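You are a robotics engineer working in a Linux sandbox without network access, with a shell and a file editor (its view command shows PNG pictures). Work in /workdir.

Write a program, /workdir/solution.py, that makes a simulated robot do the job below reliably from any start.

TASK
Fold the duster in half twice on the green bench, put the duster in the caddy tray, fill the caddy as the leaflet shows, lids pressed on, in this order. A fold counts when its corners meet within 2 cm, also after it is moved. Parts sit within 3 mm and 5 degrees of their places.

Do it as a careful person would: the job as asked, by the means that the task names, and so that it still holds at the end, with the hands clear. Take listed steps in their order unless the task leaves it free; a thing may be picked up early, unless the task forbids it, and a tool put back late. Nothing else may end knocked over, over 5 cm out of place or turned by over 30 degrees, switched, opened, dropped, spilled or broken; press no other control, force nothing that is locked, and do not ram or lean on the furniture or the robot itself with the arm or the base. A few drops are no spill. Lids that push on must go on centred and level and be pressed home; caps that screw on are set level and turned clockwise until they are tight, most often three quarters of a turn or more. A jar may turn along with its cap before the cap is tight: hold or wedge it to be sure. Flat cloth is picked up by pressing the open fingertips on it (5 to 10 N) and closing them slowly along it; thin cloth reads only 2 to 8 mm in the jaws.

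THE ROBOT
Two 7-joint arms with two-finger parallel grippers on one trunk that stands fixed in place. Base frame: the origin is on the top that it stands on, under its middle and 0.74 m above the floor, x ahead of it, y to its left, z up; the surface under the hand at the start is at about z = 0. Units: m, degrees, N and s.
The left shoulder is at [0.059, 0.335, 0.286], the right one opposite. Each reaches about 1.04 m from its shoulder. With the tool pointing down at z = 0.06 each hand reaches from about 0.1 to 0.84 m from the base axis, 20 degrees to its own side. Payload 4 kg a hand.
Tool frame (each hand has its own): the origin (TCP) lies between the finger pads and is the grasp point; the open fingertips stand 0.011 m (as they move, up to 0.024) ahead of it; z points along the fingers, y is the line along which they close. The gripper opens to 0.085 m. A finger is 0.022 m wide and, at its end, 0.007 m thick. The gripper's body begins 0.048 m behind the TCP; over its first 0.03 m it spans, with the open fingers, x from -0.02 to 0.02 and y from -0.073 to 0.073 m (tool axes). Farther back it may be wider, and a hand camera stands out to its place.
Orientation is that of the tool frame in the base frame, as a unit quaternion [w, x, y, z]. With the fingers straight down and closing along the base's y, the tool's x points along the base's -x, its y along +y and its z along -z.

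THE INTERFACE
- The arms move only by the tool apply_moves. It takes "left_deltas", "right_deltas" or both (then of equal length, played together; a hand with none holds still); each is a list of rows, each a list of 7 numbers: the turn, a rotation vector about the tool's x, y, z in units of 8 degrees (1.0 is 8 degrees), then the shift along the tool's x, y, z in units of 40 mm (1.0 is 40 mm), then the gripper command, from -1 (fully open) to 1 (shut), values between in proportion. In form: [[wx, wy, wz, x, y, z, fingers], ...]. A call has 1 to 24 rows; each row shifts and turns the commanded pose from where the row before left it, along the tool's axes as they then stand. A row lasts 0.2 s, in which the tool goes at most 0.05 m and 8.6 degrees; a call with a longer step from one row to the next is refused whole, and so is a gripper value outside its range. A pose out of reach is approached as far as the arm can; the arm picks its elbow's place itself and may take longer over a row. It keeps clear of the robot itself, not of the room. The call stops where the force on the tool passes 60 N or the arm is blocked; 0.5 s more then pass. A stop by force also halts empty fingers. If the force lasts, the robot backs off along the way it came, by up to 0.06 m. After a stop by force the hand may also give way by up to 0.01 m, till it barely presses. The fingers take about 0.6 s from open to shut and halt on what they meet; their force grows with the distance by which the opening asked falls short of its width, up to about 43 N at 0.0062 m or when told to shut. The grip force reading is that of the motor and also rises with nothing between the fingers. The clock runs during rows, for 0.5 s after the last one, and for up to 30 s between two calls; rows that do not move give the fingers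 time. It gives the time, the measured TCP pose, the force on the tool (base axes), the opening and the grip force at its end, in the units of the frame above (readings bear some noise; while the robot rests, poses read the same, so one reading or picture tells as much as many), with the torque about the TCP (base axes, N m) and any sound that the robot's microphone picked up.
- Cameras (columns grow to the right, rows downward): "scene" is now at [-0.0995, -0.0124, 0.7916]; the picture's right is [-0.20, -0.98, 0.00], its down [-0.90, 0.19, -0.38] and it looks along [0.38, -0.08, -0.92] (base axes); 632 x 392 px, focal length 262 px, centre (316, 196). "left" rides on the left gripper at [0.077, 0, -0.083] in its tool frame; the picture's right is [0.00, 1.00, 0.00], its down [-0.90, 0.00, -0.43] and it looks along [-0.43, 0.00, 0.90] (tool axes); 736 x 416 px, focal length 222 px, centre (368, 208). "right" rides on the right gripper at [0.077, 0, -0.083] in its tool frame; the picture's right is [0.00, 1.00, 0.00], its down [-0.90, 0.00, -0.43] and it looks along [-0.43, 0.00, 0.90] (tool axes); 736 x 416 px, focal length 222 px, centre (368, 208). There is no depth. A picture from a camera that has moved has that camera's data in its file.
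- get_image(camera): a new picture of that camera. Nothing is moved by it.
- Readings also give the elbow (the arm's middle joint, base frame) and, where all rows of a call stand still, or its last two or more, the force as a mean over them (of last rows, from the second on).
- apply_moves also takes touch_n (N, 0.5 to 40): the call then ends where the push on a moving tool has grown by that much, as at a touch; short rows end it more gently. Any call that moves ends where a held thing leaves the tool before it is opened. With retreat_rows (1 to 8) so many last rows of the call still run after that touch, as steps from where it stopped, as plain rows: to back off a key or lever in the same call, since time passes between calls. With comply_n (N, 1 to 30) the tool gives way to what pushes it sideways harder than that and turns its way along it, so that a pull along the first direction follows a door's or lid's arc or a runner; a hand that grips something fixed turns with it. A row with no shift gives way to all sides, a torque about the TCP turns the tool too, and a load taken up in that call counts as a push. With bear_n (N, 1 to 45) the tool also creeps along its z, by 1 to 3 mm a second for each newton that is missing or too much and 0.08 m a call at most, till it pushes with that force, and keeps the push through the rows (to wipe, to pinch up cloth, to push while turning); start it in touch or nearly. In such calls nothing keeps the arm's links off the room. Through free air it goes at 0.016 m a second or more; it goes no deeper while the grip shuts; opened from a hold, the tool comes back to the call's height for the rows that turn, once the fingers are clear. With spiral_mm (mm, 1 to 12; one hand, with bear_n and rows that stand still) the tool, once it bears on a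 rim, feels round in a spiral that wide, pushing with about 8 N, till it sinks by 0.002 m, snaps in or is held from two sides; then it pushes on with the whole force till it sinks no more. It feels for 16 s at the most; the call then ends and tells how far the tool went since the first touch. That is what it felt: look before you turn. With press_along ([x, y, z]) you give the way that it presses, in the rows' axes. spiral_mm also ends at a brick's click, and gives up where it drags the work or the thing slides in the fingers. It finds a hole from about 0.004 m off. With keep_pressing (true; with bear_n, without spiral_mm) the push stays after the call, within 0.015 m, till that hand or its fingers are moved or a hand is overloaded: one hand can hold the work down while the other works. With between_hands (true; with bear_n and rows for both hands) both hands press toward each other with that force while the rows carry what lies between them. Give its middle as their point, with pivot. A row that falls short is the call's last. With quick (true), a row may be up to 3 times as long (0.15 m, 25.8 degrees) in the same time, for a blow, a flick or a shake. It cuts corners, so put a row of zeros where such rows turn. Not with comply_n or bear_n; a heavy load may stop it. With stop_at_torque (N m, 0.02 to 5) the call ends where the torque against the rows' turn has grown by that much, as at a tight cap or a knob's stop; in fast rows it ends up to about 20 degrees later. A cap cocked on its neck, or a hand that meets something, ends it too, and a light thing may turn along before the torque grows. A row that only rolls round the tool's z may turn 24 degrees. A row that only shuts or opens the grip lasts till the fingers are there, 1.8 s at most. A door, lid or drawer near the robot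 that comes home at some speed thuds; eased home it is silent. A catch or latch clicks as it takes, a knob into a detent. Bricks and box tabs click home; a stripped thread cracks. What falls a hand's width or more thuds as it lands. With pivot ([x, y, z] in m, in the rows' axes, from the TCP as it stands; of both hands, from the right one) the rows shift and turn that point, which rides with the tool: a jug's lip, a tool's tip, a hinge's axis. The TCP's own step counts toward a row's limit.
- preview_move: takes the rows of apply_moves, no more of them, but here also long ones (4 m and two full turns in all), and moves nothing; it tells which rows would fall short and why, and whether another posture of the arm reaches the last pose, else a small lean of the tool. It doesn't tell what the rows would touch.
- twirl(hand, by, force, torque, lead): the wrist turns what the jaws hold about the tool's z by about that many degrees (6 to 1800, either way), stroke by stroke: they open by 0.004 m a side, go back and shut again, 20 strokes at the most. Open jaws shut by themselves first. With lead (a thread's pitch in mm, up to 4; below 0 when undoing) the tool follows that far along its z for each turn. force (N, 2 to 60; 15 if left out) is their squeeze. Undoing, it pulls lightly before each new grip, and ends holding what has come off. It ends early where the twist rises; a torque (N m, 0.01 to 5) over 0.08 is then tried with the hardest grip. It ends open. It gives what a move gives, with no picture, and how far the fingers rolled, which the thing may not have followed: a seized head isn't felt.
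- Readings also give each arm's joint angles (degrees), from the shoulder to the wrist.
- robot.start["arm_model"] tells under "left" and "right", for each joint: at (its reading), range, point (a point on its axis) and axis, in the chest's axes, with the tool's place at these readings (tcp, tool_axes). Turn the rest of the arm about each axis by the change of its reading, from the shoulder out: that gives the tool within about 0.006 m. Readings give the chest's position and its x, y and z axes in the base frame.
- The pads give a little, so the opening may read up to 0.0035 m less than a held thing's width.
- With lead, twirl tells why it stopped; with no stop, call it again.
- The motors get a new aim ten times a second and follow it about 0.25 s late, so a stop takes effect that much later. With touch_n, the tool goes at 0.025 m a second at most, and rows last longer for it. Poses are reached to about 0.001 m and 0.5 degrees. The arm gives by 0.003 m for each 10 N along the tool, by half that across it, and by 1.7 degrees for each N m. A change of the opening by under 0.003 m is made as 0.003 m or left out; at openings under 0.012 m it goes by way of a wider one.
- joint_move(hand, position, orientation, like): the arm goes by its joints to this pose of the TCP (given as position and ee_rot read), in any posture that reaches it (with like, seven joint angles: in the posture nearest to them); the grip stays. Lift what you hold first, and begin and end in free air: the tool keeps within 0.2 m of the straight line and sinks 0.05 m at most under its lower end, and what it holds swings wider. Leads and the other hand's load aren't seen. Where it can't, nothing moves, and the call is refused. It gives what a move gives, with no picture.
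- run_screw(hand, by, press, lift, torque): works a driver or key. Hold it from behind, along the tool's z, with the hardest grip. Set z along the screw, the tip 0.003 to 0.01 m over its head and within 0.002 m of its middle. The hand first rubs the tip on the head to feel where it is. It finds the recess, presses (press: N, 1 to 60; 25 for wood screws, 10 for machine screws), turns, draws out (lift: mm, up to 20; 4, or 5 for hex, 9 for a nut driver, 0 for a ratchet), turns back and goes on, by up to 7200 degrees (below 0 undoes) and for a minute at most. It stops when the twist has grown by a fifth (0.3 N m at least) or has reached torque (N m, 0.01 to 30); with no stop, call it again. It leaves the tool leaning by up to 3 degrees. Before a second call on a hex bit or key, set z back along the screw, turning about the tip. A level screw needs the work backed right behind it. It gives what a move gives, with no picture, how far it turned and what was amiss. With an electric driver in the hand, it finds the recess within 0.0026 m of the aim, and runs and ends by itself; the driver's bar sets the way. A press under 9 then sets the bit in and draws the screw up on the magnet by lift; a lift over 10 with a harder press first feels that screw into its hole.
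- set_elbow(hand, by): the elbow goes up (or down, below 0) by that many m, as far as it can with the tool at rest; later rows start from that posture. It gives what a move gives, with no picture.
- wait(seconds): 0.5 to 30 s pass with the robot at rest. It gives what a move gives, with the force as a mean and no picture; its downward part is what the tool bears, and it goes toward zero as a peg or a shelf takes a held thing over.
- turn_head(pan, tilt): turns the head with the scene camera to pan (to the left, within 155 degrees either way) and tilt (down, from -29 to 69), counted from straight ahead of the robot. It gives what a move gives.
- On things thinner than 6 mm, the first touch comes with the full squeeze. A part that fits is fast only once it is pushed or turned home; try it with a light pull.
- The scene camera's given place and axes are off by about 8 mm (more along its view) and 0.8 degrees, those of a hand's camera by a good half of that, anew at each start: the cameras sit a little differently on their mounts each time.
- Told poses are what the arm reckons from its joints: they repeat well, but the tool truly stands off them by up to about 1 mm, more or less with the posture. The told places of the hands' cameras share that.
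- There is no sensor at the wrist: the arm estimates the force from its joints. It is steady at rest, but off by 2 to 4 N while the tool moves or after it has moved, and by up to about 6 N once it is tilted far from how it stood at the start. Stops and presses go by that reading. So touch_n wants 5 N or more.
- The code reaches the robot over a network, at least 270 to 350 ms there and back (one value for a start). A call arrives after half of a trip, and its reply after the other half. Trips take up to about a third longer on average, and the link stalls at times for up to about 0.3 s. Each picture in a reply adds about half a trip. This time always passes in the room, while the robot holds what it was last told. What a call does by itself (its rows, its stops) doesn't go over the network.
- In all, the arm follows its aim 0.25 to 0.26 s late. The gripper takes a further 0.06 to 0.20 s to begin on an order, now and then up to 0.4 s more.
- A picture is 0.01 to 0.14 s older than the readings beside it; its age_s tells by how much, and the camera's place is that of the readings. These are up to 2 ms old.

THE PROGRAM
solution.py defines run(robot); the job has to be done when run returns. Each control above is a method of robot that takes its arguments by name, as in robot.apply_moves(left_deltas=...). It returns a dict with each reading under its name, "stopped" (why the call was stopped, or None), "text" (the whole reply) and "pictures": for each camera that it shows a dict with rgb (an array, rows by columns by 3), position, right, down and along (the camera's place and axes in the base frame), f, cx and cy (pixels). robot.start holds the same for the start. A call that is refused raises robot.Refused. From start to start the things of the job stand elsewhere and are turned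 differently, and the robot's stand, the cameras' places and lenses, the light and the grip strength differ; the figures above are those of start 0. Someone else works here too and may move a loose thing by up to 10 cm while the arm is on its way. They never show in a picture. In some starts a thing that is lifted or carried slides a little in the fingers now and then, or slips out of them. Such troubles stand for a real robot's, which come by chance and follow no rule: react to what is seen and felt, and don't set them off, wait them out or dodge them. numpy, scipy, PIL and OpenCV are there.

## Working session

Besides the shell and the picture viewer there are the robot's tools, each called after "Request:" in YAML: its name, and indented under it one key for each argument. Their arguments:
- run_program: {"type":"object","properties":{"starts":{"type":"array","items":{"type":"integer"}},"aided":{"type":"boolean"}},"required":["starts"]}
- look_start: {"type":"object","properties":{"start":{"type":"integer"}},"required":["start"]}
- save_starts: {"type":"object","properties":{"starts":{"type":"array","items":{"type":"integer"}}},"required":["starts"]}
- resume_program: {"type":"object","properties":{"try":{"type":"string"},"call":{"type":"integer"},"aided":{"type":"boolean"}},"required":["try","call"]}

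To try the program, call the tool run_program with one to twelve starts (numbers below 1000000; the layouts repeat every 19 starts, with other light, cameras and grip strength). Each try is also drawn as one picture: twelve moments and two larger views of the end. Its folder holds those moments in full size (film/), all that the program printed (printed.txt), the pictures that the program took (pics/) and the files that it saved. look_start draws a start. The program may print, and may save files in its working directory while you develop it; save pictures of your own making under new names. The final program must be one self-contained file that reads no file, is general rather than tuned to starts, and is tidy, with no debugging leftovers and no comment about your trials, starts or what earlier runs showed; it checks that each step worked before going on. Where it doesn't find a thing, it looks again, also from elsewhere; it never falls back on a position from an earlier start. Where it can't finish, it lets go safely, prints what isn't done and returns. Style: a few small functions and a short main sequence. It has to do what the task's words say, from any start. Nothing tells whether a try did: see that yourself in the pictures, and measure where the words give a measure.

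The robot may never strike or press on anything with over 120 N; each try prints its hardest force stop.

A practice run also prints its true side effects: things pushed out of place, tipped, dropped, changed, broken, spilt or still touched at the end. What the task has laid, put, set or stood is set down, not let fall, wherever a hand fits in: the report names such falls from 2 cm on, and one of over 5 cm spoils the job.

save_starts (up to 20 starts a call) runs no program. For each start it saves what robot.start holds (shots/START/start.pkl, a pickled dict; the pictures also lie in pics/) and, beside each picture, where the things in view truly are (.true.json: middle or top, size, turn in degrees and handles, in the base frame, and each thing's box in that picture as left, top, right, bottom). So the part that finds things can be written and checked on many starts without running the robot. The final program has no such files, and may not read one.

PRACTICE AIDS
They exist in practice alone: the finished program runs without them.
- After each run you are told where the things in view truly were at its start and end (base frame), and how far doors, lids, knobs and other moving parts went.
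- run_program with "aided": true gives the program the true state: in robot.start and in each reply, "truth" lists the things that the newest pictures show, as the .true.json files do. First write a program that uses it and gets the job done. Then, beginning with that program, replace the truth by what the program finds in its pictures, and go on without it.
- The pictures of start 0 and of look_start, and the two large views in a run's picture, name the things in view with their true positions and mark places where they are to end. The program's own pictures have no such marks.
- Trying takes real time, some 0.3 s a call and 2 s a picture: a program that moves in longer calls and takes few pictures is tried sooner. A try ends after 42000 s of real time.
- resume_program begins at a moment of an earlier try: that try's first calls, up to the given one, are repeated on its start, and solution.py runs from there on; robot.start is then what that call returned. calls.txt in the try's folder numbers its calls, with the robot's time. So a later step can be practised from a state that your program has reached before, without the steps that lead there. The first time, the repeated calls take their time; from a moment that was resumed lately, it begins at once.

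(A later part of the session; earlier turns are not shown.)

View /workdir/runs/110_start518/film.png

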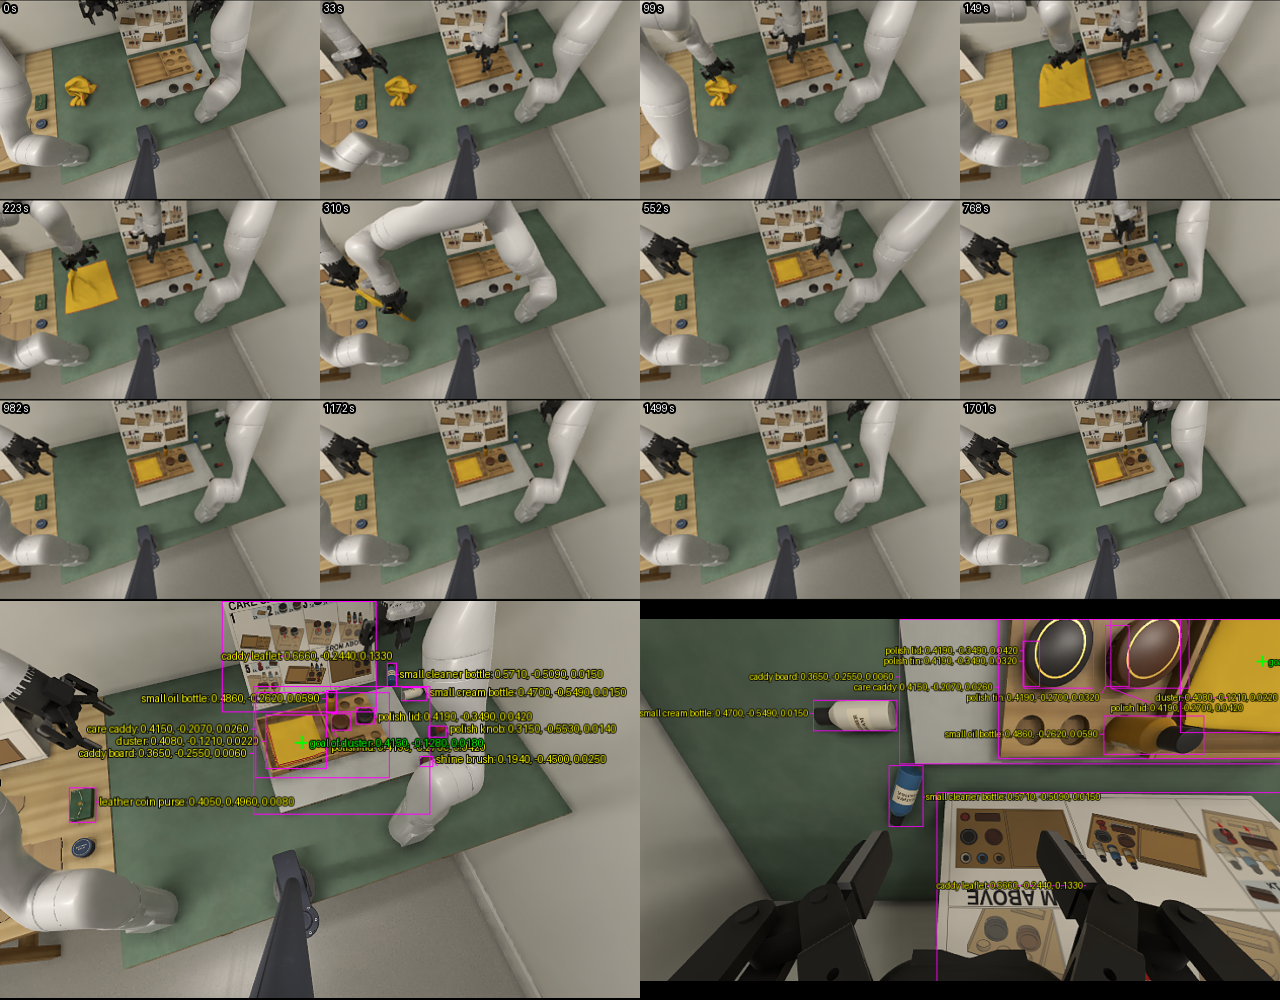

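```bash
cd /workdir && ls runs/110_start518 runs/110_start518/pics | head -20; ls runs/110_start518/pics | tail -30 | tr '\n' ' '; sed -n 490,576p runs/110_start518/calls.txt | cut -c1-60 | awk '{printf "%s %s %s| ",$1,$2,$4}'; cat runs/110_start518/pics/$(ls runs/110_start518/pics | grep json | tail -1); cat dev/t_dry.py | head -70; cat src/20_arm.py
```

```text
runs/110_start518:
calls.txt
film
film.png
pics
printed.txt
solution.py

runs/110_start518/pics:
000_left.json
000_left.png
000_right.json
000_right.png
000_scene.json
000_scene.png
001_scene.json
001_scene.png
002_scene.json
002_scene.png
008_right.json
577_right.json 577_right.png 587_right.json 587_right.png 589_right.json 589_right.png 591_right.json 591_right.png 593_right.json 593_right.png 595_right.json 595_right.png 600_right.json 600_right.png 602_right.json 602_right.png 612_right.json 612_right.png 615_right.json 615_right.png 619_right.json 619_right.png 621_right.json 621_right.png 623_right.json 623_right.png 627_right.json 627_right.png 629_right.json 629_right.png 490 1418.1 apply_moves| 491 1425.2 joint_move| 492 1430.8 joint_move| 493 1432.8 apply_moves| 494 1433.7 apply_moves| 495 1435.1 apply_moves| 496 1440.8 apply_moves| 497 1442.0 apply_moves| 498 1442.3 get_image| 499 1458.2 joint_move| 500 1459.3 apply_moves| 501 1459.6 get_image| 502 1474.1 joint_move| 503 1475.1 apply_moves| 504 1475.4 get_image| 505 1479.0 apply_moves| 506 1479.3 get_image| 507 1483.5 apply_moves| 508 1483.8 get_image| 509 1491.2 apply_moves| 510 1498.7 joint_move| 511 1499.7 apply_moves| 512 1500.0 get_image| 513 1502.3 apply_moves| 514 1502.7 get_image| 515 1524.9 apply_moves| 516 1532.0 joint_move| 517 1537.4 joint_move| 518 1541.4 joint_move| 519 1543.3 apply_moves| 520 1544.3 apply_moves| 521 1545.7 apply_moves|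 522 1548.8 apply_moves| 523 1549.1 get_image| 524 1552.2 apply_moves| 525 1552.6 get_image| 526 1556.5 apply_moves| 527 1556.8 get_image| 528 1561.1 apply_moves| 529 1561.5 get_image| 530 1565.7 apply_moves| 531 1566.0 get_image| 532 1573.2 apply_moves| 533 1578.9 apply_moves| 534 1581.0 apply_moves| 535 1581.3 get_image| 536 1583.4 apply_moves| 537 1583.7 get_image| 538 1606.0 apply_moves| 539 1613.2 joint_move| 540 1618.8 joint_move| 541 1620.7 apply_moves| 542 1621.7 apply_moves| 543 1623.0 apply_moves| 544 1628.6 apply_moves| 545 1629.8 apply_moves| 546 1630.1 get_image| 547 1646.0 joint_move| 548 1647.0 apply_moves| 549 1647.3 get_image| 550 1661.9 joint_move| 551 1662.9 apply_moves| 552 1663.2 get_image| 553 1666.8 apply_moves| 554 1667.1 get_image| 555 1671.3 apply_moves| 556 1671.6 get_image| 557 1678.7 apply_moves| 558 1686.1 joint_move| 559 1687.2 apply_moves| 560 1687.5 get_image| 561 1689.6 apply_moves| 562 1689.9 get_image| 563 1697.2 apply_moves| 564 1698.2 apply_moves| 565 1699.7 apply_moves| 566 1700.7 apply_moves| {"position": [0.4543, -0.4308, 0.2532], "right": [0.0056, 1.0, -0.0017], "down": [0.9019, -0.0043, 0.4319], "along": [0.4318, -0.004, -0.9019], "f": 221.8, "cx": 368.0, "cy": 208.0, "age_s": 0.021}import os,sys,time; sys.path.insert(0,'/workdir/dev')
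from off import *; from truth_tab import truth
import cv2
for s in map(int,sys.argv[1:]):
    ns=load_src('/workdir/dev/notes.py','/workdir/dev/why.py',*os.environ.get('EXTRA','').split()); globals().update({k:v for k,v in ns.items() if k[:2]!='__'})
    f=Fake(ns,s); f.truth=None; T=truth(s); c=level([t for t in T if t['name']=='care caddy'][0]['centre']); L=[t for t in T if t['name']=='caddy leaflet'][0]['centre'][1]-c[1]
    rig=Rig(f); f.rig=rig; rig.folded=False; rig.room=Room(pose(c),pose(c),(L-.225,L+.225)); cy=c[1]
    W=lambda h:max(rig.state[h+'_grip_width'],.004); rig.width=W
    def rect(x,y,a,b,ang=5): return np.array([x,cy+y,.002])+np.array([[a,b,0],[-a,b,0],[-a,-b,0],[a,-b,0]])/2@turn(Z,ang).T
    d=[t for t in T if t['name']=='duster'][0]['centre']; S={'poly':rect(d[0],d[1]-cy,.09,.16,20)}
    def look(rig,h):
        tool=rig.tool(h); cam=tool@pose(CAMERA,np.transpose([[0,1,0],unit([-.9,0,-.43]),unit([-.43,0,.9])]))
        p=Picture(np.zeros((416,736,3),np.float32)+np.float32([.5,.58,.5]),cam,222,np.array([367.5,207.5]),np.pad(np.ones((412,732),np.uint8),2)); Q=S['poly']; m=Q.mean(0)
        for ins,col in ((0,(1.15,.92,.25)),(.002,(.85,.27,.2)),(.007,(1.15,.92,.25))):
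            R=Q+unit(m-Q)*ins+(ins>.005)*S.get('closed',0*X)*.008; R=np.concatenate([np.linspace(a,b,30) for a,b in zip(R,np.roll(R,1,0))]); R=R[(R-cam[:3,3])@cam[:3,2]>.02]
            cv2.fillPoly(p.rgb,[(p.project(R)*8).astype(np.int32)],col,8,3)
        for piece in hand_hulls(W(h)): cv2.fillConvexPoly(p.free,cv2.convexHull(p.project(apply(tool,piece)).clip(-9000,9000).astype(np.int32)),0)
        return p
    ns['look']=look
    rig.glide({h:[pose(level(rig.tool(h)[:3,3],.24),downward())] for h in HANDS}); rig.travel('left',pose(c+[-.02,.5,.2],downward(0,-15)))
    stand_back(rig,-.3); [view(rig,'left',p) for p in SURVEY['left']]; m=np.array([.39,cy+.5,0]); rig.travel('left',pose(m+[0,-.06,.25],downward(200,-15)))
    out=[]; ns['log']=lambda *a:out.append(a[-1] if len(a)>1 else a[0][4:]) if a[0][:3]=='ACT' else print('WHY',out[-2:],*[np.round(x,3) if isinstance(x,(float,np.ndarray)) else x for x in a]) if os.environ.get('WHY') and ('dies at row' in a or 'swing' in a[0] or 'IK' in str(a)) else None
    def case(name,poly,closed=0*X,stuck=False,flat=True,reset=False):
        if os.environ.get('ONLY') and name not in os.environ['ONLY'].split(): return
        if 'EX' in ns: ns['EX']['n']=0
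        S.update(poly=poly,closed=closed); t=f.t; out.append('| '+name)
        try:
            V=overview(rig,poly.mean(0))
            if reset: V.__dict__['layers']=None
            if not flat: V.__dict__['middle_line']=None
            advance(rig,V,2*stuck)
        except Trouble as e: out.append('!'+str(e))
        out.append(f'{f.t-t:.0f}s')
    L2=rect(.383,min(.4,.243-cy)+.042,.288,.144,45); L4=rect((c[0]+.39)/2-.06,.315,.144,.144,88)
    case('hang',rect(d[0],d[1]-cy,.12,.16,20),stuck=True)
    case('near',rect(.5,.43,.24,.18,8)); case('far',rect(.43,.455,.288,.288),flat=False,closed=-X)
    case('f1far',rect(.535,.46,.288,.288)); case('f1',rect(.43,.445,.288,.288))
    case('r2',L2,heading(-45),reset=True); case('f2',L2,heading(-45))
    case('r4',L4,1.4*heading(-47),reset=True); case('h4',L4,1.4*heading(-47),reset=True,stuck=True); case('stow',L4,1.4*heading(-47))
    case('tray',rect(c[0],.079,.144,.144,0)+.02*Z,reset=True); case('kite',rect(.42,.42,.16,.16,45),1.4*X,reset=True)
    print(s,c[:2].round(2),*out)
# ---------------------------------------------------------------- the arms and the room

FULL_OPEN = 0.085


def fingertip(opening):
    """How far the fingertips stand ahead of the TCP."""
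    return float(np.interp(opening, [0, 0.02, 0.04, 0.06, 0.075, 0.085], [0.0245, 0.0242, 0.0227, 0.0195, 0.0153, 0.011]))


def hand_balls(opening):
    """The gripper and its camera as balls (x, y, z, radius) in the tool frame."""
    half, tip = opening / 2, fingertip(opening)
    finger = [(x, half + 0.004 + 0.12 * back, tip - 0.004 - back, 0.004 + 0.12 * back)
              for back in (0, 0.008, 0.017, 0.027) for x in (-0.007 + 0.12 * back, 0.007 - 0.12 * back)]
    finger += [(0, half + 0.014, tip - 0.045, 0.015), (0, 0.034 + half / 2, tip - 0.07, 0.017),
               (0, 0.05, -0.078, 0.02), (0.05, 0.028, -0.16, 0.032), (0.085, 0.01, -0.09, 0.027)]
    finger = np.array(finger)
    return np.vstack([finger, finger * [1, -1, 1, 1], [(0, 0, -0.085, 0.039), (0, 0, -0.125, 0.042)]])


class Arm:
    """Kinematics of one arm; every method takes whole batches of joint angles."""

    def __init__(self, model, chest):
        self.zero = np.radians(model["at"])
        self.low, self.high = np.radians(model["range"]).T
        self.points, self.axes = np.add(model["point"], chest), unit(model["axis"])
        self.tool = pose(np.add(model["tcp"], chest), Rotation.from_matrix(np.transpose(model["tool_axes"])).as_matrix())
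        self.twists = np.zeros((7, 4, 4))
        self.twists[:, :3, :3] = np.cross(np.eye(3), self.axes[:, None])
        self.twists[:, :3, 3] = np.cross(self.points, self.axes)

    def forward(self, q):
        angle = (q - self.zero)[..., None, None]
        links = np.eye(4) + np.sin(angle) * self.twists + (1 - np.cos(angle)) * (self.twists @ self.twists)
        for i in range(1, 7):
            links[:, i] = links[:, i - 1] @ links[:, i]
        points = (links[..., :3, :3] @ self.points[..., None])[..., 0] + links[..., :3, 3]
        return links[:, 6] @ self.tool, points, (links[..., :3, :3] @ self.axes[..., None])[..., 0]

    def solve(self, goal, q, rounds):
        """Move the joints as little as possible towards the goal, as the arm itself does."""
        for _ in range(rounds):
            tool, points, axes = self.forward(q)
            twist = Rotation.from_matrix(goal[:3, :3] @ np.swapaxes(tool[:, :3, :3], 1, 2)).as_rotvec()
            error = np.c_[goal[:3, 3] - tool[:, :3, 3], 0.3 * twist]
            if norm(error).max() < 3e-4:
                break
            effect = np.concatenate([np.cross(axes, tool[:, None, :3, 3] - points), 0.3 * axes], axis=2)
            step = (effect @ np.linalg.solve(np.swapaxes(effect, 1, 2) @ effect + 1e-4 * np.eye(6), error[..., None]))[..., 0]
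            q = np.clip(q + step / np.maximum(1, np.abs(step).max(1, keepdims=True) / 0.4), self.low, self.high)
        return q, norm(error) < 1e-3

    def postures(self, goal):
        """A spread of elbow-up postures that reach the goal."""
        seeds = np.random.default_rng(0).uniform([-90, 10, -60, 60, -120, -20, -170], [90, 60, 60, 120, 120, 90, 170], (60, 7))
        q, reached = self.solve(goal, np.radians(seeds), 30)
        return q[reached & (self.forward(q)[1][:, 3, 2] > 0.33)]

    def slack(self, q):
        """Degrees left to the nearest joint stop or to the stretched elbow."""
        left = np.degrees(np.minimum(q - self.low, self.high - q))
        return (left - [8, 5, 8, 3, 8, 5, 8]).min(axis=-1).clip(max=np.degrees(q[..., 3]) - 18)

    def elbow_up(self, tools):
        """Shoulder, elbow and wrist for tool poses, with the elbow as high as it goes."""
        shoulder, wrist = self.points[1], apply(tools, [(0, 0, -0.31)])[:, 0]
        upper, fore = norm(self.points[[3, 5]] - self.points[[1, 3]])
        span, along = norm(wrist - shoulder)[:, None], unit(wrist - shoulder)
        ahead = (upper ** 2 - fore ** 2 + span ** 2) / (2 * span)
        aside = unit(Z - along[:, 2:] * along) * np.sqrt(np.maximum(upper ** 2 - ahead ** 2, 0))
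        return np.stack([shoulder + 0 * wrist, shoulder + ahead * along + aside, wrist], axis=1)


def arm_balls(joints, tool, hand):
    """The links from shoulder over elbow to wrist, and the hand, as balls: centres per posture, and radii."""
    ends = np.concatenate([joints, apply(tool, [(0, 0, -0.142)])], axis=1)
    share = np.linspace(0, 1, 7)[:, None]
    links = [ends[:, k, None] * (1 - share) + ends[:, k + 1, None] * share for k in range(3)]
    radii = np.r_[np.linspace(0.06, 0.072, 7), np.linspace(0.06, 0.046, 7), np.linspace(0.05, 0.045, 7), hand[:, 3]]
    return np.concatenate(links + [apply(tool, hand[:, :3])], axis=1), radii


def box_distance(points, low, high):
    outside = np.maximum(np.subtract(low, points), points - np.asarray(high))
    return norm(np.maximum(outside, 0)) + np.minimum(outside.max(axis=-1), 0)


@dataclass
class Room:
    """The furniture, which stands in a fixed way round the board, and the caddy on that board."""
    board: np.ndarray
    caddy: np.ndarray
    leaflet: tuple = (-0.33, 0.28)    # from where to where along the bench the leaflet may stand

    def distance(self, points):
        p, c = points - self.board[:3, 3], (points - self.caddy[:3, 3]) @ self.caddy[:3, :3]
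        boxes = [(p, (0.028, -0.6, 0.66), (0.4, 0.49, 2)),                                                       # wall shelves
                 (p, (0.12, 0.42, 0.60), (0.4, 0.47, 2)), (p, (0.12, -0.44, 0.60), (0.4, -0.39, 2)),             # their brackets
                 (p, (0.14, 0.77, -1), (0.4, 1.3, 0.27)), (p, (-0.2, 0.66, -1), (0.07, 0.75, 0.02)),             # the next table's things
                 (p, (-0.21, -0.283, -1), (0.11, 0.187, 0.012)), (c, (-0.098, -0.18, -1), (0.098, 0.0, 0.028)),  # board, deck
                 (c, (-0.098, -0.022, -1), (0.098, -0.016, 0.04)), (c, (-0.098, 0.174, -1), (0.098, 0.18, 0.04)),    # tray walls
                 (c, (-0.098, -0.022, -1), (-0.092, 0.18, 0.04)), (c, (0.092, -0.022, -1), (0.098, 0.18, 0.04)),
                 (p, (-1, -1, 0.3), (0.4, -0.56, 2)),                                                            # room for the elbow
                 (points, (-0.2, -0.045, -1), (0.05, 0.045, 1))]                                                 # the head's post
        leaflet = np.maximum(box_distance(p, (0.127, self.leaflet[0], -1), (0.4, self.leaflet[1], 0.27)),
                             (p - [0.127, 0, 0]) @ unit([-0.265, 0, 0.145]))
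        return np.min([box_distance(*box) for box in boxes] + [leaflet, 0.377 - p[..., 0], p[..., 1] + 0.577, p[..., 2]], axis=0)


def ball_gap(centres, radii, others, other_radii):
    """Smallest gap between two sets of balls, per posture."""
    square = (centres ** 2).sum(-1)[..., None] + (others ** 2).sum(-1)[..., None, :] - 2 * centres @ np.swapaxes(others, -1, -2)
    return (np.sqrt(np.maximum(square, 0)) - radii[:, None] - other_radii).min(axis=(-1, -2))
```

```bash
cd /workdir && cat dev/off.py | head -80; cat dev/truth_tab.py | head -30; ls dev | tail -n +120 | tr '\n' ' '
```

```text
# offline stand-in for the robot: kinematics only
import pickle,glob,sys,numpy as np
sys.path.insert(0,'/workdir/dev')
def load_src(*extra):
    src=''.join(open(f).read() for f in sorted(glob.glob('/workdir/src/*.py')))+open('/workdir/dev/devlib.py').read()+''.join(open(f).read() for f in extra)
    import types
    m=types.ModuleType('__main__'); ns=m.__dict__; exec(compile(src,'/tmp/all.py','exec'),ns); open('/tmp/all.py','w').write(src); return ns
class Fake:
    class Refused(Exception): pass
    def __init__(s,ns,start):
        s.ns=ns; s.start=pickle.load(open(f'/workdir/shots/{start}/start.pkl','rb')); s.st=dict(s.start); s.t=0; s.n=0
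        s.arms={h:ns['Arm'](s.start['arm_model'][h],s.start['chest position']) for h in ('left','right')}
        s.q={h:np.radians(s.start[h+'_joint angles']) for h in s.arms}; s.rig=None; s.verbose=True
    def reply(s):
        st=dict(s.st); st['stopped']=None; s.n+=1
        for h,a in s.arms.items():
            T=a.forward(s.q[h][None])[0][0]; x,y,z,w=s.ns['Rotation'].from_matrix(T[:3,:3]).as_quat()
            st[h+'_position']=T[:3,3].tolist(); st[h+'_ee_rot']=[w,x,y,z]; st[h+'_joint angles']=np.degrees(s.q[h]).round(1).tolist()
        st['time_s']=round(s.t,1); s.st=st; return st
    def apply_moves(s,left_deltas=None,right_deltas=None,**kw):
        R=s.ns['Rotation']; rows={h:r for h,r in (('left',left_deltas),('right',right_deltas)) if r}
        T={h:s.arms[h].forward(s.q[h][None])[0][0] for h in rows}; n=len(next(iter(rows.values()))); worst={h:[1,99,True] for h in rows}; stop=None
        for i in range(n):
            for h in rows:
                r=np.array(rows[h][i]); assert np.linalg.norm(r[:3])*8<=8.6 and np.linalg.norm(r[3:6])*.04<=.05,r
                T[h]=T[h]@s.ns['pose'](r[3:6]*.04,R.from_rotvec(r[:3]*8,degrees=True).as_matrix())
                q,ok=s.arms[h].solve(T[h],s.q[h][None],12); s.q[h]=q[0]; worst[h][2]&=bool(ok[0]); s.st[h+'_grip_width']=(1-r[6])/2*.085
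            s.t+=.2
            if s.rig:
                old=s.rig.state; s.rig.state=s.reply(); s.n-=1
                for h in rows:
                    worst[h][0]=min(worst[h][0],s.rig.clearance(h,s.q[h][None])[0]); worst[h][1]=min(worst[h][1],s.arms[h].slack(s.q[h]))
                s.rig.state=old
            if 'touch_n' in kw and min(t[2,3] for t in T.values())<.026: stop='as much as was asked'; break
        s.t+=.9
        for h,w in worst.items():
            if s.verbose and (w[0]<-.003 or w[1]<0 or not w[2]): print('   !! call',s.n+1,h,'clear',round(w[0],3),'slack',round(w[1],1),'reached',w[2],np.degrees(s.q[h]).round(),T[h][:3,3].round(3))
        r=s.reply(); r['stopped']=stop; return r
    def joint_move(s,hand,position,orientation,like):
        s.t+=np.abs(np.degrees(s.q[hand])-like).max()/22+.9; s.q[hand]=np.radians(like); return s.reply()
    def wait(s,seconds): s.t+=seconds; return s.reply()
    def turn_head(s,**k): return s.reply()
import json,pickle,numpy as np
def truth(s):
    out=[];seen=set()
    for c in ['scene','left','right']:
        for t in json.load(open(f'shots/{s}/pics/000_{c}.true.json'))['things']:
            key=(t['name'],str(t.get('centre')))
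            if key in seen: continue
            seen.add(key); out.append(t)
    return out
if __name__=='__main__':
  for nm in ['care caddy','caddy leaflet','duster','small oil bottle','small cleaner bottle','small cream bottle','polish tin','polish lid','shine brush','polish knob']:
    print(nm)
    for s in range(19):
        T=truth(s)
        c=[t for t in T if t['name']=='care caddy'][0]['centre']
        L=[t for t in T if t['name']==nm]
        if nm=='duster':
            t=L[0]; print(' ',s,t['centre'],'rel',np.round(np.array(t['centre'])-c,3)[:2],t['top_z'],t['lies_open'],t['own_corners'])
        else: print(' ',s,' | '.join(f"{t['centre']} y{t['yaw']:.0f} t{t['tilt']}" for t in L))
t_f5.py t_f6.py t_f7.py t_f8.py t_f9.py t_film.py t_first.py t_flap.py t_flat.py t_flaw.py t_frames.py t_fur.py t_g.py t_gap.py t_gap2.py t_gate.py t_grip.py t_hard.py t_held.py t_hem2.py t_hemc.py t_hl.py t_home.py t_home2.py t_lay.py t_lay2.py t_layout.py t_lean.py t_light.py t_next.py t_pairs.py t_par.py t_parts.py t_pinch.py t_plan.py t_plan2.py t_pleat.py t_press.py t_r.py t_rand.py t_rel.py t_replan.py t_rims.py t_runs.py t_shape.py t_shear.py t_shear2.py t_skew.py t_skew2.py t_slide.py t_sq.py t_sq2.py t_st2.py t_startup.py t_steps.py t_stow.py t_tips.py t_top.py t_track.py t_tuck.py t_tuck2.py t_up.py t_v.py t_v2.py t_v3.py t_v4.py t_v5.py t_v6.py t_v7.py t_views.py t_why2.py t_why3.py t_zoom.py tidy.py truth_tab.py unused.py views.py why.py 
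```

```bash
cd /workdir && cat > dev/t_518.py <<'EOF'
import os,sys,time; sys.path.insert(0,'/workdir/dev')
from off import *
ns=load_src('/workdir/dev/notes.py'); globals().update({k:v for k,v in ns.items() if k[:2]!='__'})
f=Fake(ns,5); f.truth=None; c=np.array([.415,-.207,0]); L=-.037
rig=Rig(f); f.rig=rig; rig.room=Room(pose(c),pose(c),(L-.225,L+.225)); rig.parts=leaflet_parts()
for p in rig.parts[:5]: p.frame=rig.room.caddy@p.home
def lying(p,x,y,a): p.frame=rested(rig,p,np.array([[x,y,0.]]),Rotation.from_euler('ZYZ',[[a,p.lying,0]],degrees=True))[0]
lying(rig.parts[5],.571,-.509,-15); lying(rig.parts[6],.47,-.549,-90); lying(rig.parts[8],.315,-.553,-80)
rig.glide({h:[pose(level(rig.tool(h)[:3,3],.24),downward())] for h in HANDS}); stand_aside(rig)
_sw=f.joint_move
def jm(hand,position,orientation,like):
    q=f.q[hand]; path=np.linspace(q,np.radians(like),15); cen,rad=rig.body(hand,path)
    print('  JM',np.degrees(q).round(),'->',np.round(like),np.round(position,2),'room',rig.gaps(cen,rad).round(3)[[0,7,-1]],rig.gaps(cen,rad).min().round(3),'own',rig.own_gaps(cen,rad).min().round(3),'t',round(np.abs(np.degrees(q)-like).max()/22+.9,1))
    return _sw(hand,position,orientation,like)
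f.joint_move=jm; ns['look']=lambda rig,h:print('  look')
for k in range(2):
    views(rig,SURVEY['right']); x,y=.571-.415,-.509+.207
    views(rig,[(min(x - 0.04, 0.22), y + side, 0.17, 0, 0) for side in (-0.08, 0.08)])
    move,way=plan_move(rig,rig.parts[5]); print('plan',len(way[1])); rig.jaws({'right':move.opening}); rig.go('right',way)
print(np.degrees(rig.arms['right'].low),np.degrees(rig.arms['right'].high))
EOF
time python3 dev/t_518.py
```

```text
  look
  look
  JM [  24.   17.   58.  118.   -8.   64. -141.] -> [-67.  29. -33. 102.   3.  63. 125.] [ 0.36 -0.55  0.18] room [0.116 0.113 0.09 ] 0.09 own 0.123 t 13.0
  look
  look
  look
  JM [-20.   8. -27. 126.   5.  47. -10.] -> [ -15.   39.   25.   80.  -17.   65. -138.] [ 0.53 -0.59  0.17] room [0.133 0.077 0.052] 0.052 own 0.177 t 6.7
  look
  look
plan 3
  JM [   4.   32.   25.   92.  -15.   59. -155.] -> [ -12.   31.   16.   74.   34.   32. -107.] [ 0.7  -0.72  0.39] room [0.05 0.03 0.01] 0.01 own 0.254 t 3.1
  JM [ -12.   31.   16.   74.   34.   32. -107.] -> [-43.  50. -61.  58.  33.  90. 124.] [ 0.6  -0.47  0.27] room [0.01  0.026 0.03 ] 0.009 own 0.215 t 11.4
  JM [-43.  50. -61.  58.  33.  90. 124.] -> [-46.  70. -70.  48.  44. 100. 167.] [ 0.58 -0.53  0.15] room [0.03  0.025 0.024] 0.019 own 0.182 t 2.8
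  look
  look
  look
  look
  look
  JM [-33.  10. -42. 126.   9.  47. -15.] -> [ -15.   39.   25.   80.  -17.   65. -138.] [ 0.53 -0.59  0.17] room [0.133 0.08  0.052] 0.052 own 0.177 t 6.5
  look
  look
plan 3
  JM [   4.   32.   25.   92.  -15.   59. -155.] -> [ -12.   31.   16.   74.   34.   32. -107.] [ 0.7  -0.72  0.39] room [0.05 0.03 0.01] 0.01 own 0.254 t 3.1
  JM [ -12.   31.   16.   74.   34.   32. -107.] -> [-43.  50. -61.  58.  33.  90. 124.] [ 0.6  -0.47  0.27] room [0.01  0.026 0.03 ] 0.009 own 0.215 t 11.4
  JM [-43.  50. -61.  58.  33.  90. 124.] -> [-46.  70. -70.  48.  44. 100. 167.] [ 0.58 -0.53  0.15] room [0.03  0.025 0.024] 0.019 own 0.182 t 2.8
[-175. -126. -175.    2. -175. -117. -175.] [175. 126. 175. 145. 175. 117. 175.]
real	0m29.294s
user	0m28.606s
sys	0m0.205s
```

```bash
cd /workdir && python3 - <<'EOF'
import glob,json,cv2,numpy as np
fs=sorted(glob.glob('runs/110_start513/pics/*_right.png'))
for f in fs[-12:]:
    print(f[-14:],json.load(open(f[:-3]+'json'))['position'])
ims=[cv2.imread(f) for f in fs[-9:]]
sel=[ims[0],ims[1],ims[3],ims[4]]
cv2.imwrite('v/a.png',np.vstack([np.hstack(sel[:2]),np.hstack(sel[2:])]))
EOF
cat dev/t_any.py | head -40; cat dev/replay.py | head -60
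```

```text
/773_right.png [0.3538, 0.2036, 0.2712]
/778_right.png [0.5182, -0.5302, 0.2304]
/782_right.png [0.6141, -0.4691, 0.2665]
/785_right.png [0.3532, -0.1889, 0.2668]
/788_right.png [0.2468, -0.36, 0.2977]
/790_right.png [0.3651, -0.3974, 0.2818]
/792_right.png [0.3154, -0.037, 0.2702]
/794_right.png [0.4114, -0.2093, 0.2638]
/798_right.png [0.2775, 0.1104, 0.2545]
/800_right.png [0.3549, 0.2026, 0.2709]
/805_right.png [0.519, -0.5302, 0.2314]
/808_right.png [0.6144, -0.4684, 0.2657]
import sys; sys.path.insert(0,'/workdir/dev')
from off import *; from truth_tab import truth
Fake.get_image=lambda s,camera:{'pictures':{}}
for s in map(int,sys.argv[2:]):
    ns=load_src('/workdir/dev/why.py','/workdir/dev/exp_base.py',sys.argv[1]); f=Fake(ns,s); T=truth(s); f.start['truth']=T
    ns['look']=lambda *a:None; ns['info']=lambda *a:None
    print('start',s); ns['run'](f); print('  t',f.t,f.n)
# replay.py RUNDIR... : play a run's own solution.py against its recorded replies; dumps in-hand and after-put looks
import sys,os,glob,pickle,types,cv2,numpy as np,tempfile; sys.path.insert(0,'/workdir/dev')
from rec import calls
class Done(BaseException): pass
class Replay:
    class Refused(Exception): pass
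    def __init__(s,run):
        s.c=calls(run); s.start=dict(s.c[0][2],pictures={}); s.k=0; f=sorted(f for f in glob.glob(run+'/pics/*.png') if '/000_' not in f); s.files=iter(f[len(f)-sum(c[0]=='get_image' for c in s.c):])
    def __getattr__(s,n):
        def f(**kw):
            s.k+=1
            if s.k>=len(s.c) or s.c[s.k][0]!=n: print('diverged' if s.k<len(s.c) else 'end',s.k,file=sys.stderr); raise Done
            d=dict(s.c[s.k][2]); d['pictures']={c:dict(m,rgb=cv2.imread(next(s.files))[:,:,::-1]) for c,m in d['cams'].items()} if n=='get_image' else {}
            return d
        return f
for run in map(os.path.abspath,sys.argv[1:]):
    os.chdir(tempfile.mkdtemp()); m=types.ModuleType('sol'); sys.modules['sol']=m; ns=m.__dict__; exec(open(run+'/solution.py').read(),ns); out=[]; last={}
    look,cg,la=ns['look'],ns['check_grip'],ns['look_at']
    def look2(rig,c): last['p']=look(rig,c); return last['p']
    def pack(rig,part,**k):
        p=last['p']; t=ns['truth_of'](rig,part,part.middle(part.frame))
        out.append(dict(k,name=part.name,n=rig.robot.n,tool=rig.tool('right'),truth=t,caddy=rig.room.caddy,pic=(p.rgb.astype(np.float16),p.camera,p.focal,p.centre,p.free)))
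    def cg2(rig,move):
        g=move.grip.copy()
        try: cg(rig,move)
        finally: pack(rig,move.part,kind='held',grip=g,home=move.homeward)
    def la2(rig,part,spreads):
        f=part.frame.copy()
        try: la(rig,part,spreads)
        finally: pack(rig,part,kind='put' if spreads[3]==.05 else 'pre',frame=f)
    ns.update(look=look2,check_grip=cg2,look_at=la2,print=lambda *a,**k:None)
    try: ns['run'](Replay(run))
    except Done: pass
    pickle.dump(out,open('/workdir/dev/dumps/'+os.path.basename(run)+'.pkl','wb')); print(run,len(out),flush=True)
```

View /workdir/v/a.png

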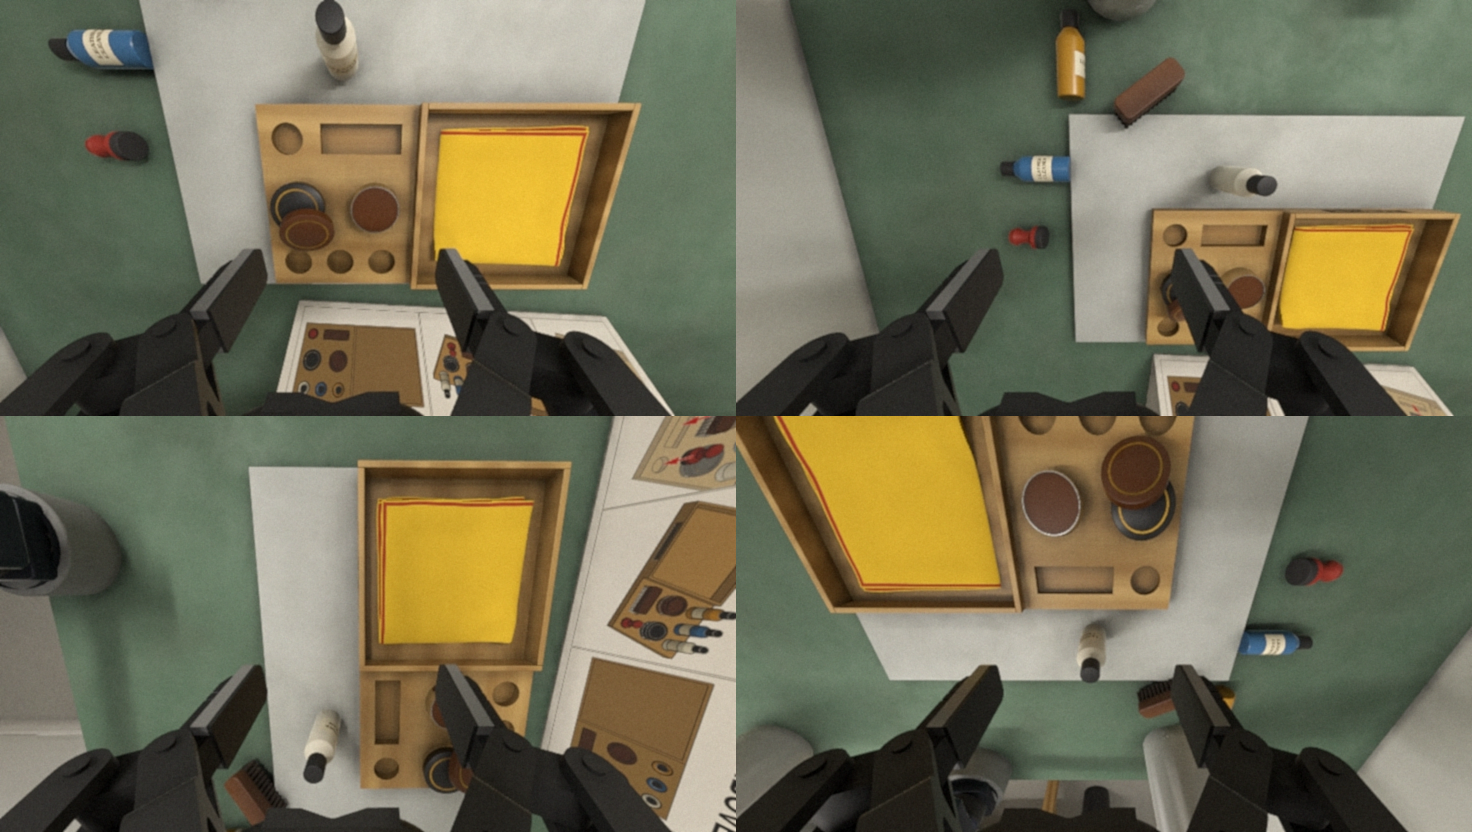

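```bash
cd /workdir && sed -n 1,117p src/40_see.py | grep -n "def \|class " ; grep -n "def look" -A28 src/40_see.py; cat src/50_caddy.py | sed -n 20,83p; ls runs/110_start513/pics/*.png | head -14 | xargs -n1 basename | tr '\n' ' '
```

```text
21:class Picture:
29:    def project(self, points):
33:    def rays(self, pixels):
37:    def on_level(self, pixels, height):
41:    def cells(self, pixels):
46:    def chances(self):
53:    def chance(self, colour):
57:def sample(image, pixels):
66:def blobs(mask, smallest=1):
73:def grown(mask, by):
78:def white_of(rgb):
87:def hand_hulls(opening):
98:def picture_of(rig, camera, shot):
114:def look(rig, camera):
114:def look(rig, camera):
115-    return picture_of(rig, camera, rig.robot.get_image(camera=camera)["pictures"][camera])
116-
117-

def slide(values):
    return nudge(np.r_[values[:2], 0, 0, 0, values[2]])


def search_station(pictures, middle, reach, step):
    """Rough pose of the caddy on its board, within reach of a point."""
    steps = np.arange(-reach, reach + step, step)
    frames = np.array([pose(np.add(middle, (x, y, 0))) for x in steps for y in steps])
    scores = likeness(STATION, frames, pictures)
    if scores.max() < 0.15:
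        raise Trouble("the caddy is not in view")
    return frames[scores.argmax()]


def find_leaflet(room, pictures):
    """Narrow down where the leaflet stands: where its foot hides the green bench."""
    ys = np.arange(-0.4, 0.35, 0.005)
    points = apply(room.board, [[(0.17, y, z) for z in (0.02, 0.03, 0.04)] for y in ys])
    cells = [p.cells(p.project(points)) for p in pictures]
    green = sum(p.free[c] * (2 * p.chance("green")[c] - 1) for p, c in zip(pictures, cells)).mean(axis=1).clip(-1, 1)
    middle = min(ys[42:-42], key=lambda y: green[np.abs(ys - y) < 0.21].sum())
    if green[np.abs(ys - middle) < 0.21].mean() < -0.6:
        room.leaflet = middle - 0.225, middle + 0.225


def calibrate(rig, hand, pictures, tools, doubt):
    """Find how a hand's camera truly sits, from views of caddy and board taken with the hand turned different ways."""
    drift = pose(np.mean([apply(tool, CAMERA) - p.camera[:3, 3] for p, tool in zip(pictures, tools)], axis=0))
    shape, caddy = Shape(*BODY, *POCKETS, BOARD), rig.room.caddy
    values, borne = fit_edges(
        [(shape, p) for p in pictures],
        lambda v: [p.camera @ inv(drift @ p.camera @ nudge(v[3:])) @ caddy @ slide(v) for p in pictures],
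        [doubt, doubt, doubt, 0.005, 0.005, 0.01, 0.008, 0.008, 0.008], (16, 16, 12, 12, 9, 9, 6, 6, 4, 4, 3, 2, 2, 2))
    log('  calibrate', hand, (values * 1000).round(1), (borne[:, 0] / borne[:, 1]).round(2))
    if borne[:, 0].sum() < 0.6 * borne[:, 1].sum():
        raise Trouble(f"the caddy is not clearly seen by the {hand} hand")
    rig.mount[hand] = drift, nudge(values[3:])
    rig.room.board = rig.room.caddy = caddy @ slide(values)
    for picture in pictures:
        picture.camera = drift @ picture.camera @ nudge(values[3:])


def without(picture, parts):
    """The picture with what these parts cover left out."""
    rest = copy(picture)
    rest.free = picture.free.copy()
    for part in parts:
        if part.frame is not None:
            outline = picture.project(apply(part.frame, part.shape.hull * [1.06, 1.06, 1]))
            cv2.fillConvexPoly(rest.free, cv2.convexHull(outline.clip(-9000, 9000).astype(np.int32)), 0)
    return rest


def track_caddy(rig, pictures, doubt=0.002, reaches=(7, 5, 3, 2, 2)):
    """Follow the caddy, which is loose. Tells whether it is still about where it was."""
    values, borne = fit_edges([(CADDY, without(p, rig.parts)) for p in pictures],
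                              lambda v: [rig.room.caddy @ slide(v)] * len(pictures), (doubt, doubt, 5 * doubt), reaches)
    log('  caddy', (values * 1000).round(1), borne.sum(axis=0).round().tolist())
    if there := borne[:, 0].sum() > 0.35 * borne[:, 1].sum():
        rig.room.caddy = rig.room.caddy @ slide(values)
    return there


000_left.png 000_right.png 000_scene.png 001_scene.png 002_scene.png 008_right.png 012_right.png 015_right.png 017_right.png 020_right.png 026_left.png 029_left.png 036_left.png 038_left.png 
```

```bash
cd /workdir && sed -n 87,113p src/40_see.py; cat > /tmp/e2.py <<'EOF'
import sys; sys.path.insert(0,'/workdir/dev')
from ed import *
sub('55_parts',
'''            heights[over] = min(solid.heights[-1], 0.028)
''','''            heights[over] = min(solid.heights[-1], 0.028)
    for part in rig.parts:
        if part.height < 0.03 and part.seated(rig.room.caddy):
            heights[norm((points - part.frame[:3, 3])[..., :2]) < part.size / 2] = part.frame[2, 3] + part.height
''',
'''        if part.frame is None and quality > 0.25 and all(norm(part.middle(frame) - middle) > 0.027 for middle in taken):
''','''        apart = 0.008 if quality > 0.45 else 0.027
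        log('    cand', part.name, mm(part.middle(frame)), round(angle_between(frame[:3, 2], Z)), round(quality, 2)) if EX.get('cand') else 0
        if part.frame is None and quality > 0.25 and all(norm(part.middle(frame) - middle) > apart for middle in taken):
''')
EOF
python3 /tmp/e2.py; cat > dev/unrun.py <<'EOF'
# rebuild a rig from an unaided run's pictures
import os,sys,json,glob,cv2; sys.path.insert(0,'/workdir/dev')
from off import *
ns=load_src('/workdir/dev/notes.py'); globals().update({k:v for k,v in ns.items() if k[:2]!='__'})
ns.setdefault('EX',{}); EX=ns['EX']; ns['log']=lambda *a:print(*a); ns['pnote']=lambda *a:0
CAM=pose(CAMERA,np.transpose([[0,1,0],unit([-.902,0,-.4318]),unit([-.4318,0,.902])]))
class Run:
    def __init__(s,run):
        s.dir=glob.glob(f'/workdir/runs/{run}')[0]; st=int(s.dir.split('start')[1]); s.f=Fake(ns,st%19); s.rig=rig=Rig(s.f); s.T={}; s.W={'left':.085,'right':.085}
        rig.tool=lambda h:s.T[h]; rig.width=lambda h:s.W[h]
        s.files={h:sorted((f for f in glob.glob(s.dir+f'/pics/*_{h}.png') if '/000_' not in f),key=s.num) for h in ('left','right','scene')}
        c=search_station([s.pic(s.files['scene'][0])],(0.42,-0.1,0),0.3,0.012); rig.room,rig.parts=Room(c,c),leaflet_parts()
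        for h,n,d in (('right',5,.02),('left',2,.0005)):
            P,T=zip(*[(s.pic(f),s.T[h]) for f in s.files[h][:n]])
            if d>.01: rig.room.caddy=search_station(P,c[:3,3],.04,.004)
            calibrate(rig,h,P,T,d)
            if d>.01: find_leaflet(rig.room,P)
    def num(s,f): return int(os.path.basename(f).split('_')[0])
    def pic(s,f):
        h=f[:-4].split('_')[-1]; m=json.load(open(f[:-3]+'json')); m['rgb']=cv2.imread(f)[:,:,::-1]
        if h!='scene': s.T[h]=pose(m['position'],Rotation.from_matrix(np.transpose([m['right'],m['down'],m['along']])).as_matrix())@inv(CAM)
        return picture_of(s.rig,h,m)
EOF
cat > dev/t_513.py <<'EOF'
from unrun import *
R=Run('110_start513'); rig=R.rig; EX['cand']=1
for p in rig.parts[:3]: p.frame=rig.room.caddy@p.home
for k in (9,18):
    P=[R.pic(f) for f in R.files['right'][-k:][:5]]
    survey(rig,rig.parts[3:],P)
    print([(p.name,None if p.frame is None else mm(p.middle(p.frame))) for p in rig.parts[3:]])
EOF
cd dev && time python3 t_513.py
```

```text
def hand_hulls(opening):
    """Corner points of the convex pieces of a gripper, in its tool frame."""
    half, tip = opening / 2, fingertip(opening)
    pad = [(x, y, z) for x in (-0.012, 0.012) for y, z in
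           ((half - 0.001, tip + 0.001), (half + 0.009, tip + 0.001), (half - 0.001, tip - 0.04), (half + 0.016, tip - 0.04))]
    link = [(x, y, z) for x in (-0.02, 0.02) for y, z in
            ((half + 0.001, tip - 0.04), (half + 0.03, tip - 0.044), (half / 2 + 0.052, -0.07), (0.005, -0.07))]
    palm = list(itertools.product((-0.02, 0.038), (-0.036, 0.036), (-0.085, -0.058)))
    return [np.array(piece) * [1, side, 1] for piece in (pad, link, palm) for side in (1, -1)]


def picture_of(rig, camera, shot):
    rgb = shot["rgb"].astype(np.float32)
    if camera not in rig.white:
        rig.white[camera] = white_of(rgb)
    axes = Rotation.from_matrix(np.transpose([shot["right"], shot["down"], shot["along"]])).as_matrix()
    before, after = rig.mount.get(camera, (np.eye(4), np.eye(4)))
    picture = Picture(rgb / rig.white[camera], before @ pose(shot["position"], axes) @ after, shot["f"],
                      np.array([shot["cx"], shot["cy"]]) - 0.5, np.pad(np.ones(np.subtract(rgb.shape[:2], 4), np.uint8), 2))
    for hand in HANDS:
        for piece in hand_hulls(rig.width(hand)):
            corners = apply(rig.tool(hand), piece)
            if hand == camera or ((corners - picture.camera[:3, 3]) @ axes[:, 2]).min() > 0.01:
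                cv2.fillConvexPoly(picture.free, cv2.convexHull(picture.project(corners).clip(-9000, 9000).astype(np.int32)), 0)
    return picture

Traceback (most recent call last):
  File "/workdir/dev/t_513.py", line 2, in <module>
    R=Run('110_start513'); rig=R.rig; EX['cand']=1
  File "/workdir/dev/unrun.py", line 12, in __init__
    c=search_station([s.pic(s.files['scene'][0])],(0.42,-0.1,0),0.3,0.012); rig.room,rig.parts=Room(c,c),leaflet_parts()
                      ~~~~~^^^^^^^^^^^^^^^^^^^^^
  File "/workdir/dev/unrun.py", line 22, in pic
    return picture_of(s.rig,h,m)
  File "/tmp/all.py", line 597, in picture_of
    corners = apply(rig.tool(hand), piece)
                    ~~~~~~~~^^^^^^
  File "/workdir/dev/unrun.py", line 10, in <lambda>
    rig.tool=lambda h:s.T[h]; rig.width=lambda h:s.W[h]
                      ~~~^^^
KeyError: 'left'

real	0m0.606s
user	0m0.678s
sys	0m0.098s
```

```bash
cd /workdir/dev && sed -i "s/        if h!='scene': s.T\[h\]=/        s.T.update({k:pose((0,0,-5)) for k in HANDS})\n        if h!='scene': s.T[h]=/" unrun.py && sed -i "s/pose((0,0,-5))/pose((0,0,50))/" unrun.py && time python3 t_513.py
```

```text
  calibrate right [-2.3 -5.5 -2.   7.7  2.1  7.6  5.6  5.9  0.8] [0.84 0.78 0.4  0.73 0.83]
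  calibrate left [ 1.4 -0.  -0.1  4.9 -1.4 -4.3  0.7 -3.5  5.1] [0.86 0.78]
  caddy [-1.   0.1  0.9] [807.0, 1146.0]
    cand knob [355,-450,15] 94 0.56
    cand cleaner bottle [267,-433,17] 93 0.54
    cand brush [185,-303,24] 15 0.53
    cand brush [185,-303,24] 15 0.53
    cand brown lid [440,-243,46] 29 0.49
    cand oil bottle [146,-387,18] 94 0.45
    cand cream bottle [277,-205,54] 0 0.4
    cand cleaner bottle [267,-413,17] 80 0.24
    cand oil bottle [165,-387,18] 79 0.23
    cand cream bottle [573,-249,44] 19 0.18
    cand brush [189,-300,27] 63 0.18
    cand brush [189,-300,26] 67 0.17
    cand brown lid [416,-170,41] 4 0.17
    cand brown lid [420,-173,48] 25 0.17
    cand brown lid [186,-309,27] 120 0.17
    cand cleaner bottle [275,-428,35] 51 0.15
    cand brown lid [416,-173,70] 124 0.15
    cand brown lid [441,-242,46] 66 0.15
    cand oil bottle [158,-384,43] 16 0.15
    cand knob [356,-448,26] 37 0.14
    cand oil bottle [162,-383,45] 22 0.14
    cand oil bottle [463,51,36] 93 0.13
    cand brown lid [172,-294,26] 58 0.13
    cand brown lid [426,-247,71] 110 0.13
    cand brush [420,-205,78] 31 0.12
    cand cleaner bottle [266,-423,44] 29 0.12
    cand oil bottle [363,43,40] 87 0.12
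    cand brown lid [180,-300,24] 58 0.11
    cand brush [421,-220,65] 10 0.11
    cand brown lid [437,-258,52] 51 0.1
    cand cream bottle [556,-250,27] 132 0.1
    cand oil bottle [393,49,37] 94 0.1
    cand brown lid [180,-306,23] 58 0.1
    cand brush [427,-183,60] 50 0.08
    cand brush [413,-248,66] 20 0.08
    cand oil bottle [345,28,45] 76 0.07
    cand cream bottle [556,-99,41] 49 0.07
    cand brush [415,-248,62] 90 0.06
    cand cream bottle [58,-344,11] 90 0.06
    cand brush [416,-254,63] 89 0.06
    cand cream bottle [81,-345,39] 161 0.06
    cand cream bottle [577,-98,14] 91 0.06
    cand oil bottle [342,7,72] 10 0.06
    cand cream bottle [275,-206,42] 89 0.06
    cand cream bottle [154,-712,40] 10 0.04
    cand cream bottle [428,-693,42] 162 0.04
    cand oil bottle [442,49,69] 3 0.04
    cand oil bottle [364,57,43] 94 0.04
    cand cream bottle [122,-711,12] 97 0.04
    cand cream bottle [56,-333,38] 16 0.04
    cand oil bottle [411,49,68] 3 0.03
    cand cream bottle [450,-697,38] 44 0.02
    cand cream bottle [50,-339,43] 19 0.01
  survey 0 []
[('brown lid', '[440,-243,46]'), ('oil bottle', '[146,-387,15]'), ('cleaner bottle', '[267,-433,15]'), ('cream bottle', '[277,-205,53]'), ('brush', '[185,-303,24]'), ('knob', '[355,-450,14]')]
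  caddy [-0.1 -0.2 -0.1] [826.0, 1114.0]
    cand knob [355,-450,15] 94 0.56
    cand cleaner bottle [267,-433,17] 92 0.53
    cand brush [185,-303,24] 15 0.53
    cand brush [185,-303,24] 15 0.52
    cand brown lid [440,-243,46] 29 0.48
    cand oil bottle [145,-387,17] 93 0.46
    cand cream bottle [277,-205,54] 0 0.4
    cand cleaner bottle [267,-414,18] 80 0.26
    cand oil bottle [164,-387,17] 79 0.25
    cand brush [186,-301,29] 45 0.23
    cand brown lid [414,-181,67] 114 0.23
    cand brush [178,-309,24] 56 0.22
    cand brown lid [420,-171,45] 23 0.19
    cand brown lid [421,-172,48] 27 0.18
    cand brown lid [176,-295,25] 120 0.18
    cand brown lid [416,-171,40] 3 0.16
    cand brown lid [437,-243,49] 139 0.15
    cand oil bottle [162,-386,40] 19 0.15
    cand brown lid [422,-174,48] 179 0.15
    cand oil bottle [157,-383,43] 30 0.14
    cand oil bottle [454,52,36] 85 0.14
    cand brown lid [184,-311,30] 57 0.13
    cand knob [354,-454,15] 9 0.13
    cand cream bottle [565,-250,45] 18 0.13
    cand cleaner bottle [265,-423,44] 29 0.13
    cand brush [421,-221,62] 5 0.13
    cand brown lid [171,-295,23] 61 0.12
    cand cleaner bottle [265,-423,44] 29 0.12
    cand cream bottle [575,-92,17] 90 0.12
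    cand cream bottle [568,-242,16] 109 0.12
    cand cream bottle [549,-193,41] 43 0.12
    cand cream bottle [573,-178,12] 78 0.11
    cand brush [424,-203,72] 35 0.11
    cand oil bottle [448,45,38] 89 0.11
    cand brush [423,-209,70] 5 0.11
    cand brown lid [185,-310,30] 60 0.11
    cand oil bottle [378,52,35] 92 0.1
    cand cream bottle [574,-99,45] 32 0.09
    cand oil bottle [413,51,35] 91 0.09
    cand brush [422,-183,59] 67 0.08
    cand brush [419,-192,72] 27 0.08
    cand brush [416,-230,58] 58 0.07
    cand oil bottle [464,34,69] 31 0.06
    cand oil bottle [346,35,68] 29 0.06
    cand oil bottle [396,37,64] 47 0.06
    cand oil bottle [394,52,40] 84 0.05
    cand oil bottle [440,35,68] 25 0.05
    cand cream bottle [137,-706,41] 36 0.05
    cand oil bottle [353,38,40] 93 0.05
    cand cream bottle [112,-702,21] 117 0.05
    cand brown lid [393,-169,69] 45 0.05
    cand cream bottle [276,-208,54] 168 0.05
    cand cream bottle [157,-685,41] 150 0.03
    cand cream bottle [59,-342,41] 17 0.02
    cand cream bottle [67,-351,32] 62 0.01
    cand cream bottle [161,-713,42] 22 0.01
  survey 0 []
[('brown lid', '[440,-243,46]'), ('oil bottle', '[145,-387,15]'), ('cleaner bottle', '[267,-433,15]'), ('cream bottle', '[277,-205,53]'), ('brush', '[185,-303,24]'), ('knob', '[355,-450,14]')]
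real	0m25.268s
user	0m25.151s
sys	0m0.299s
```

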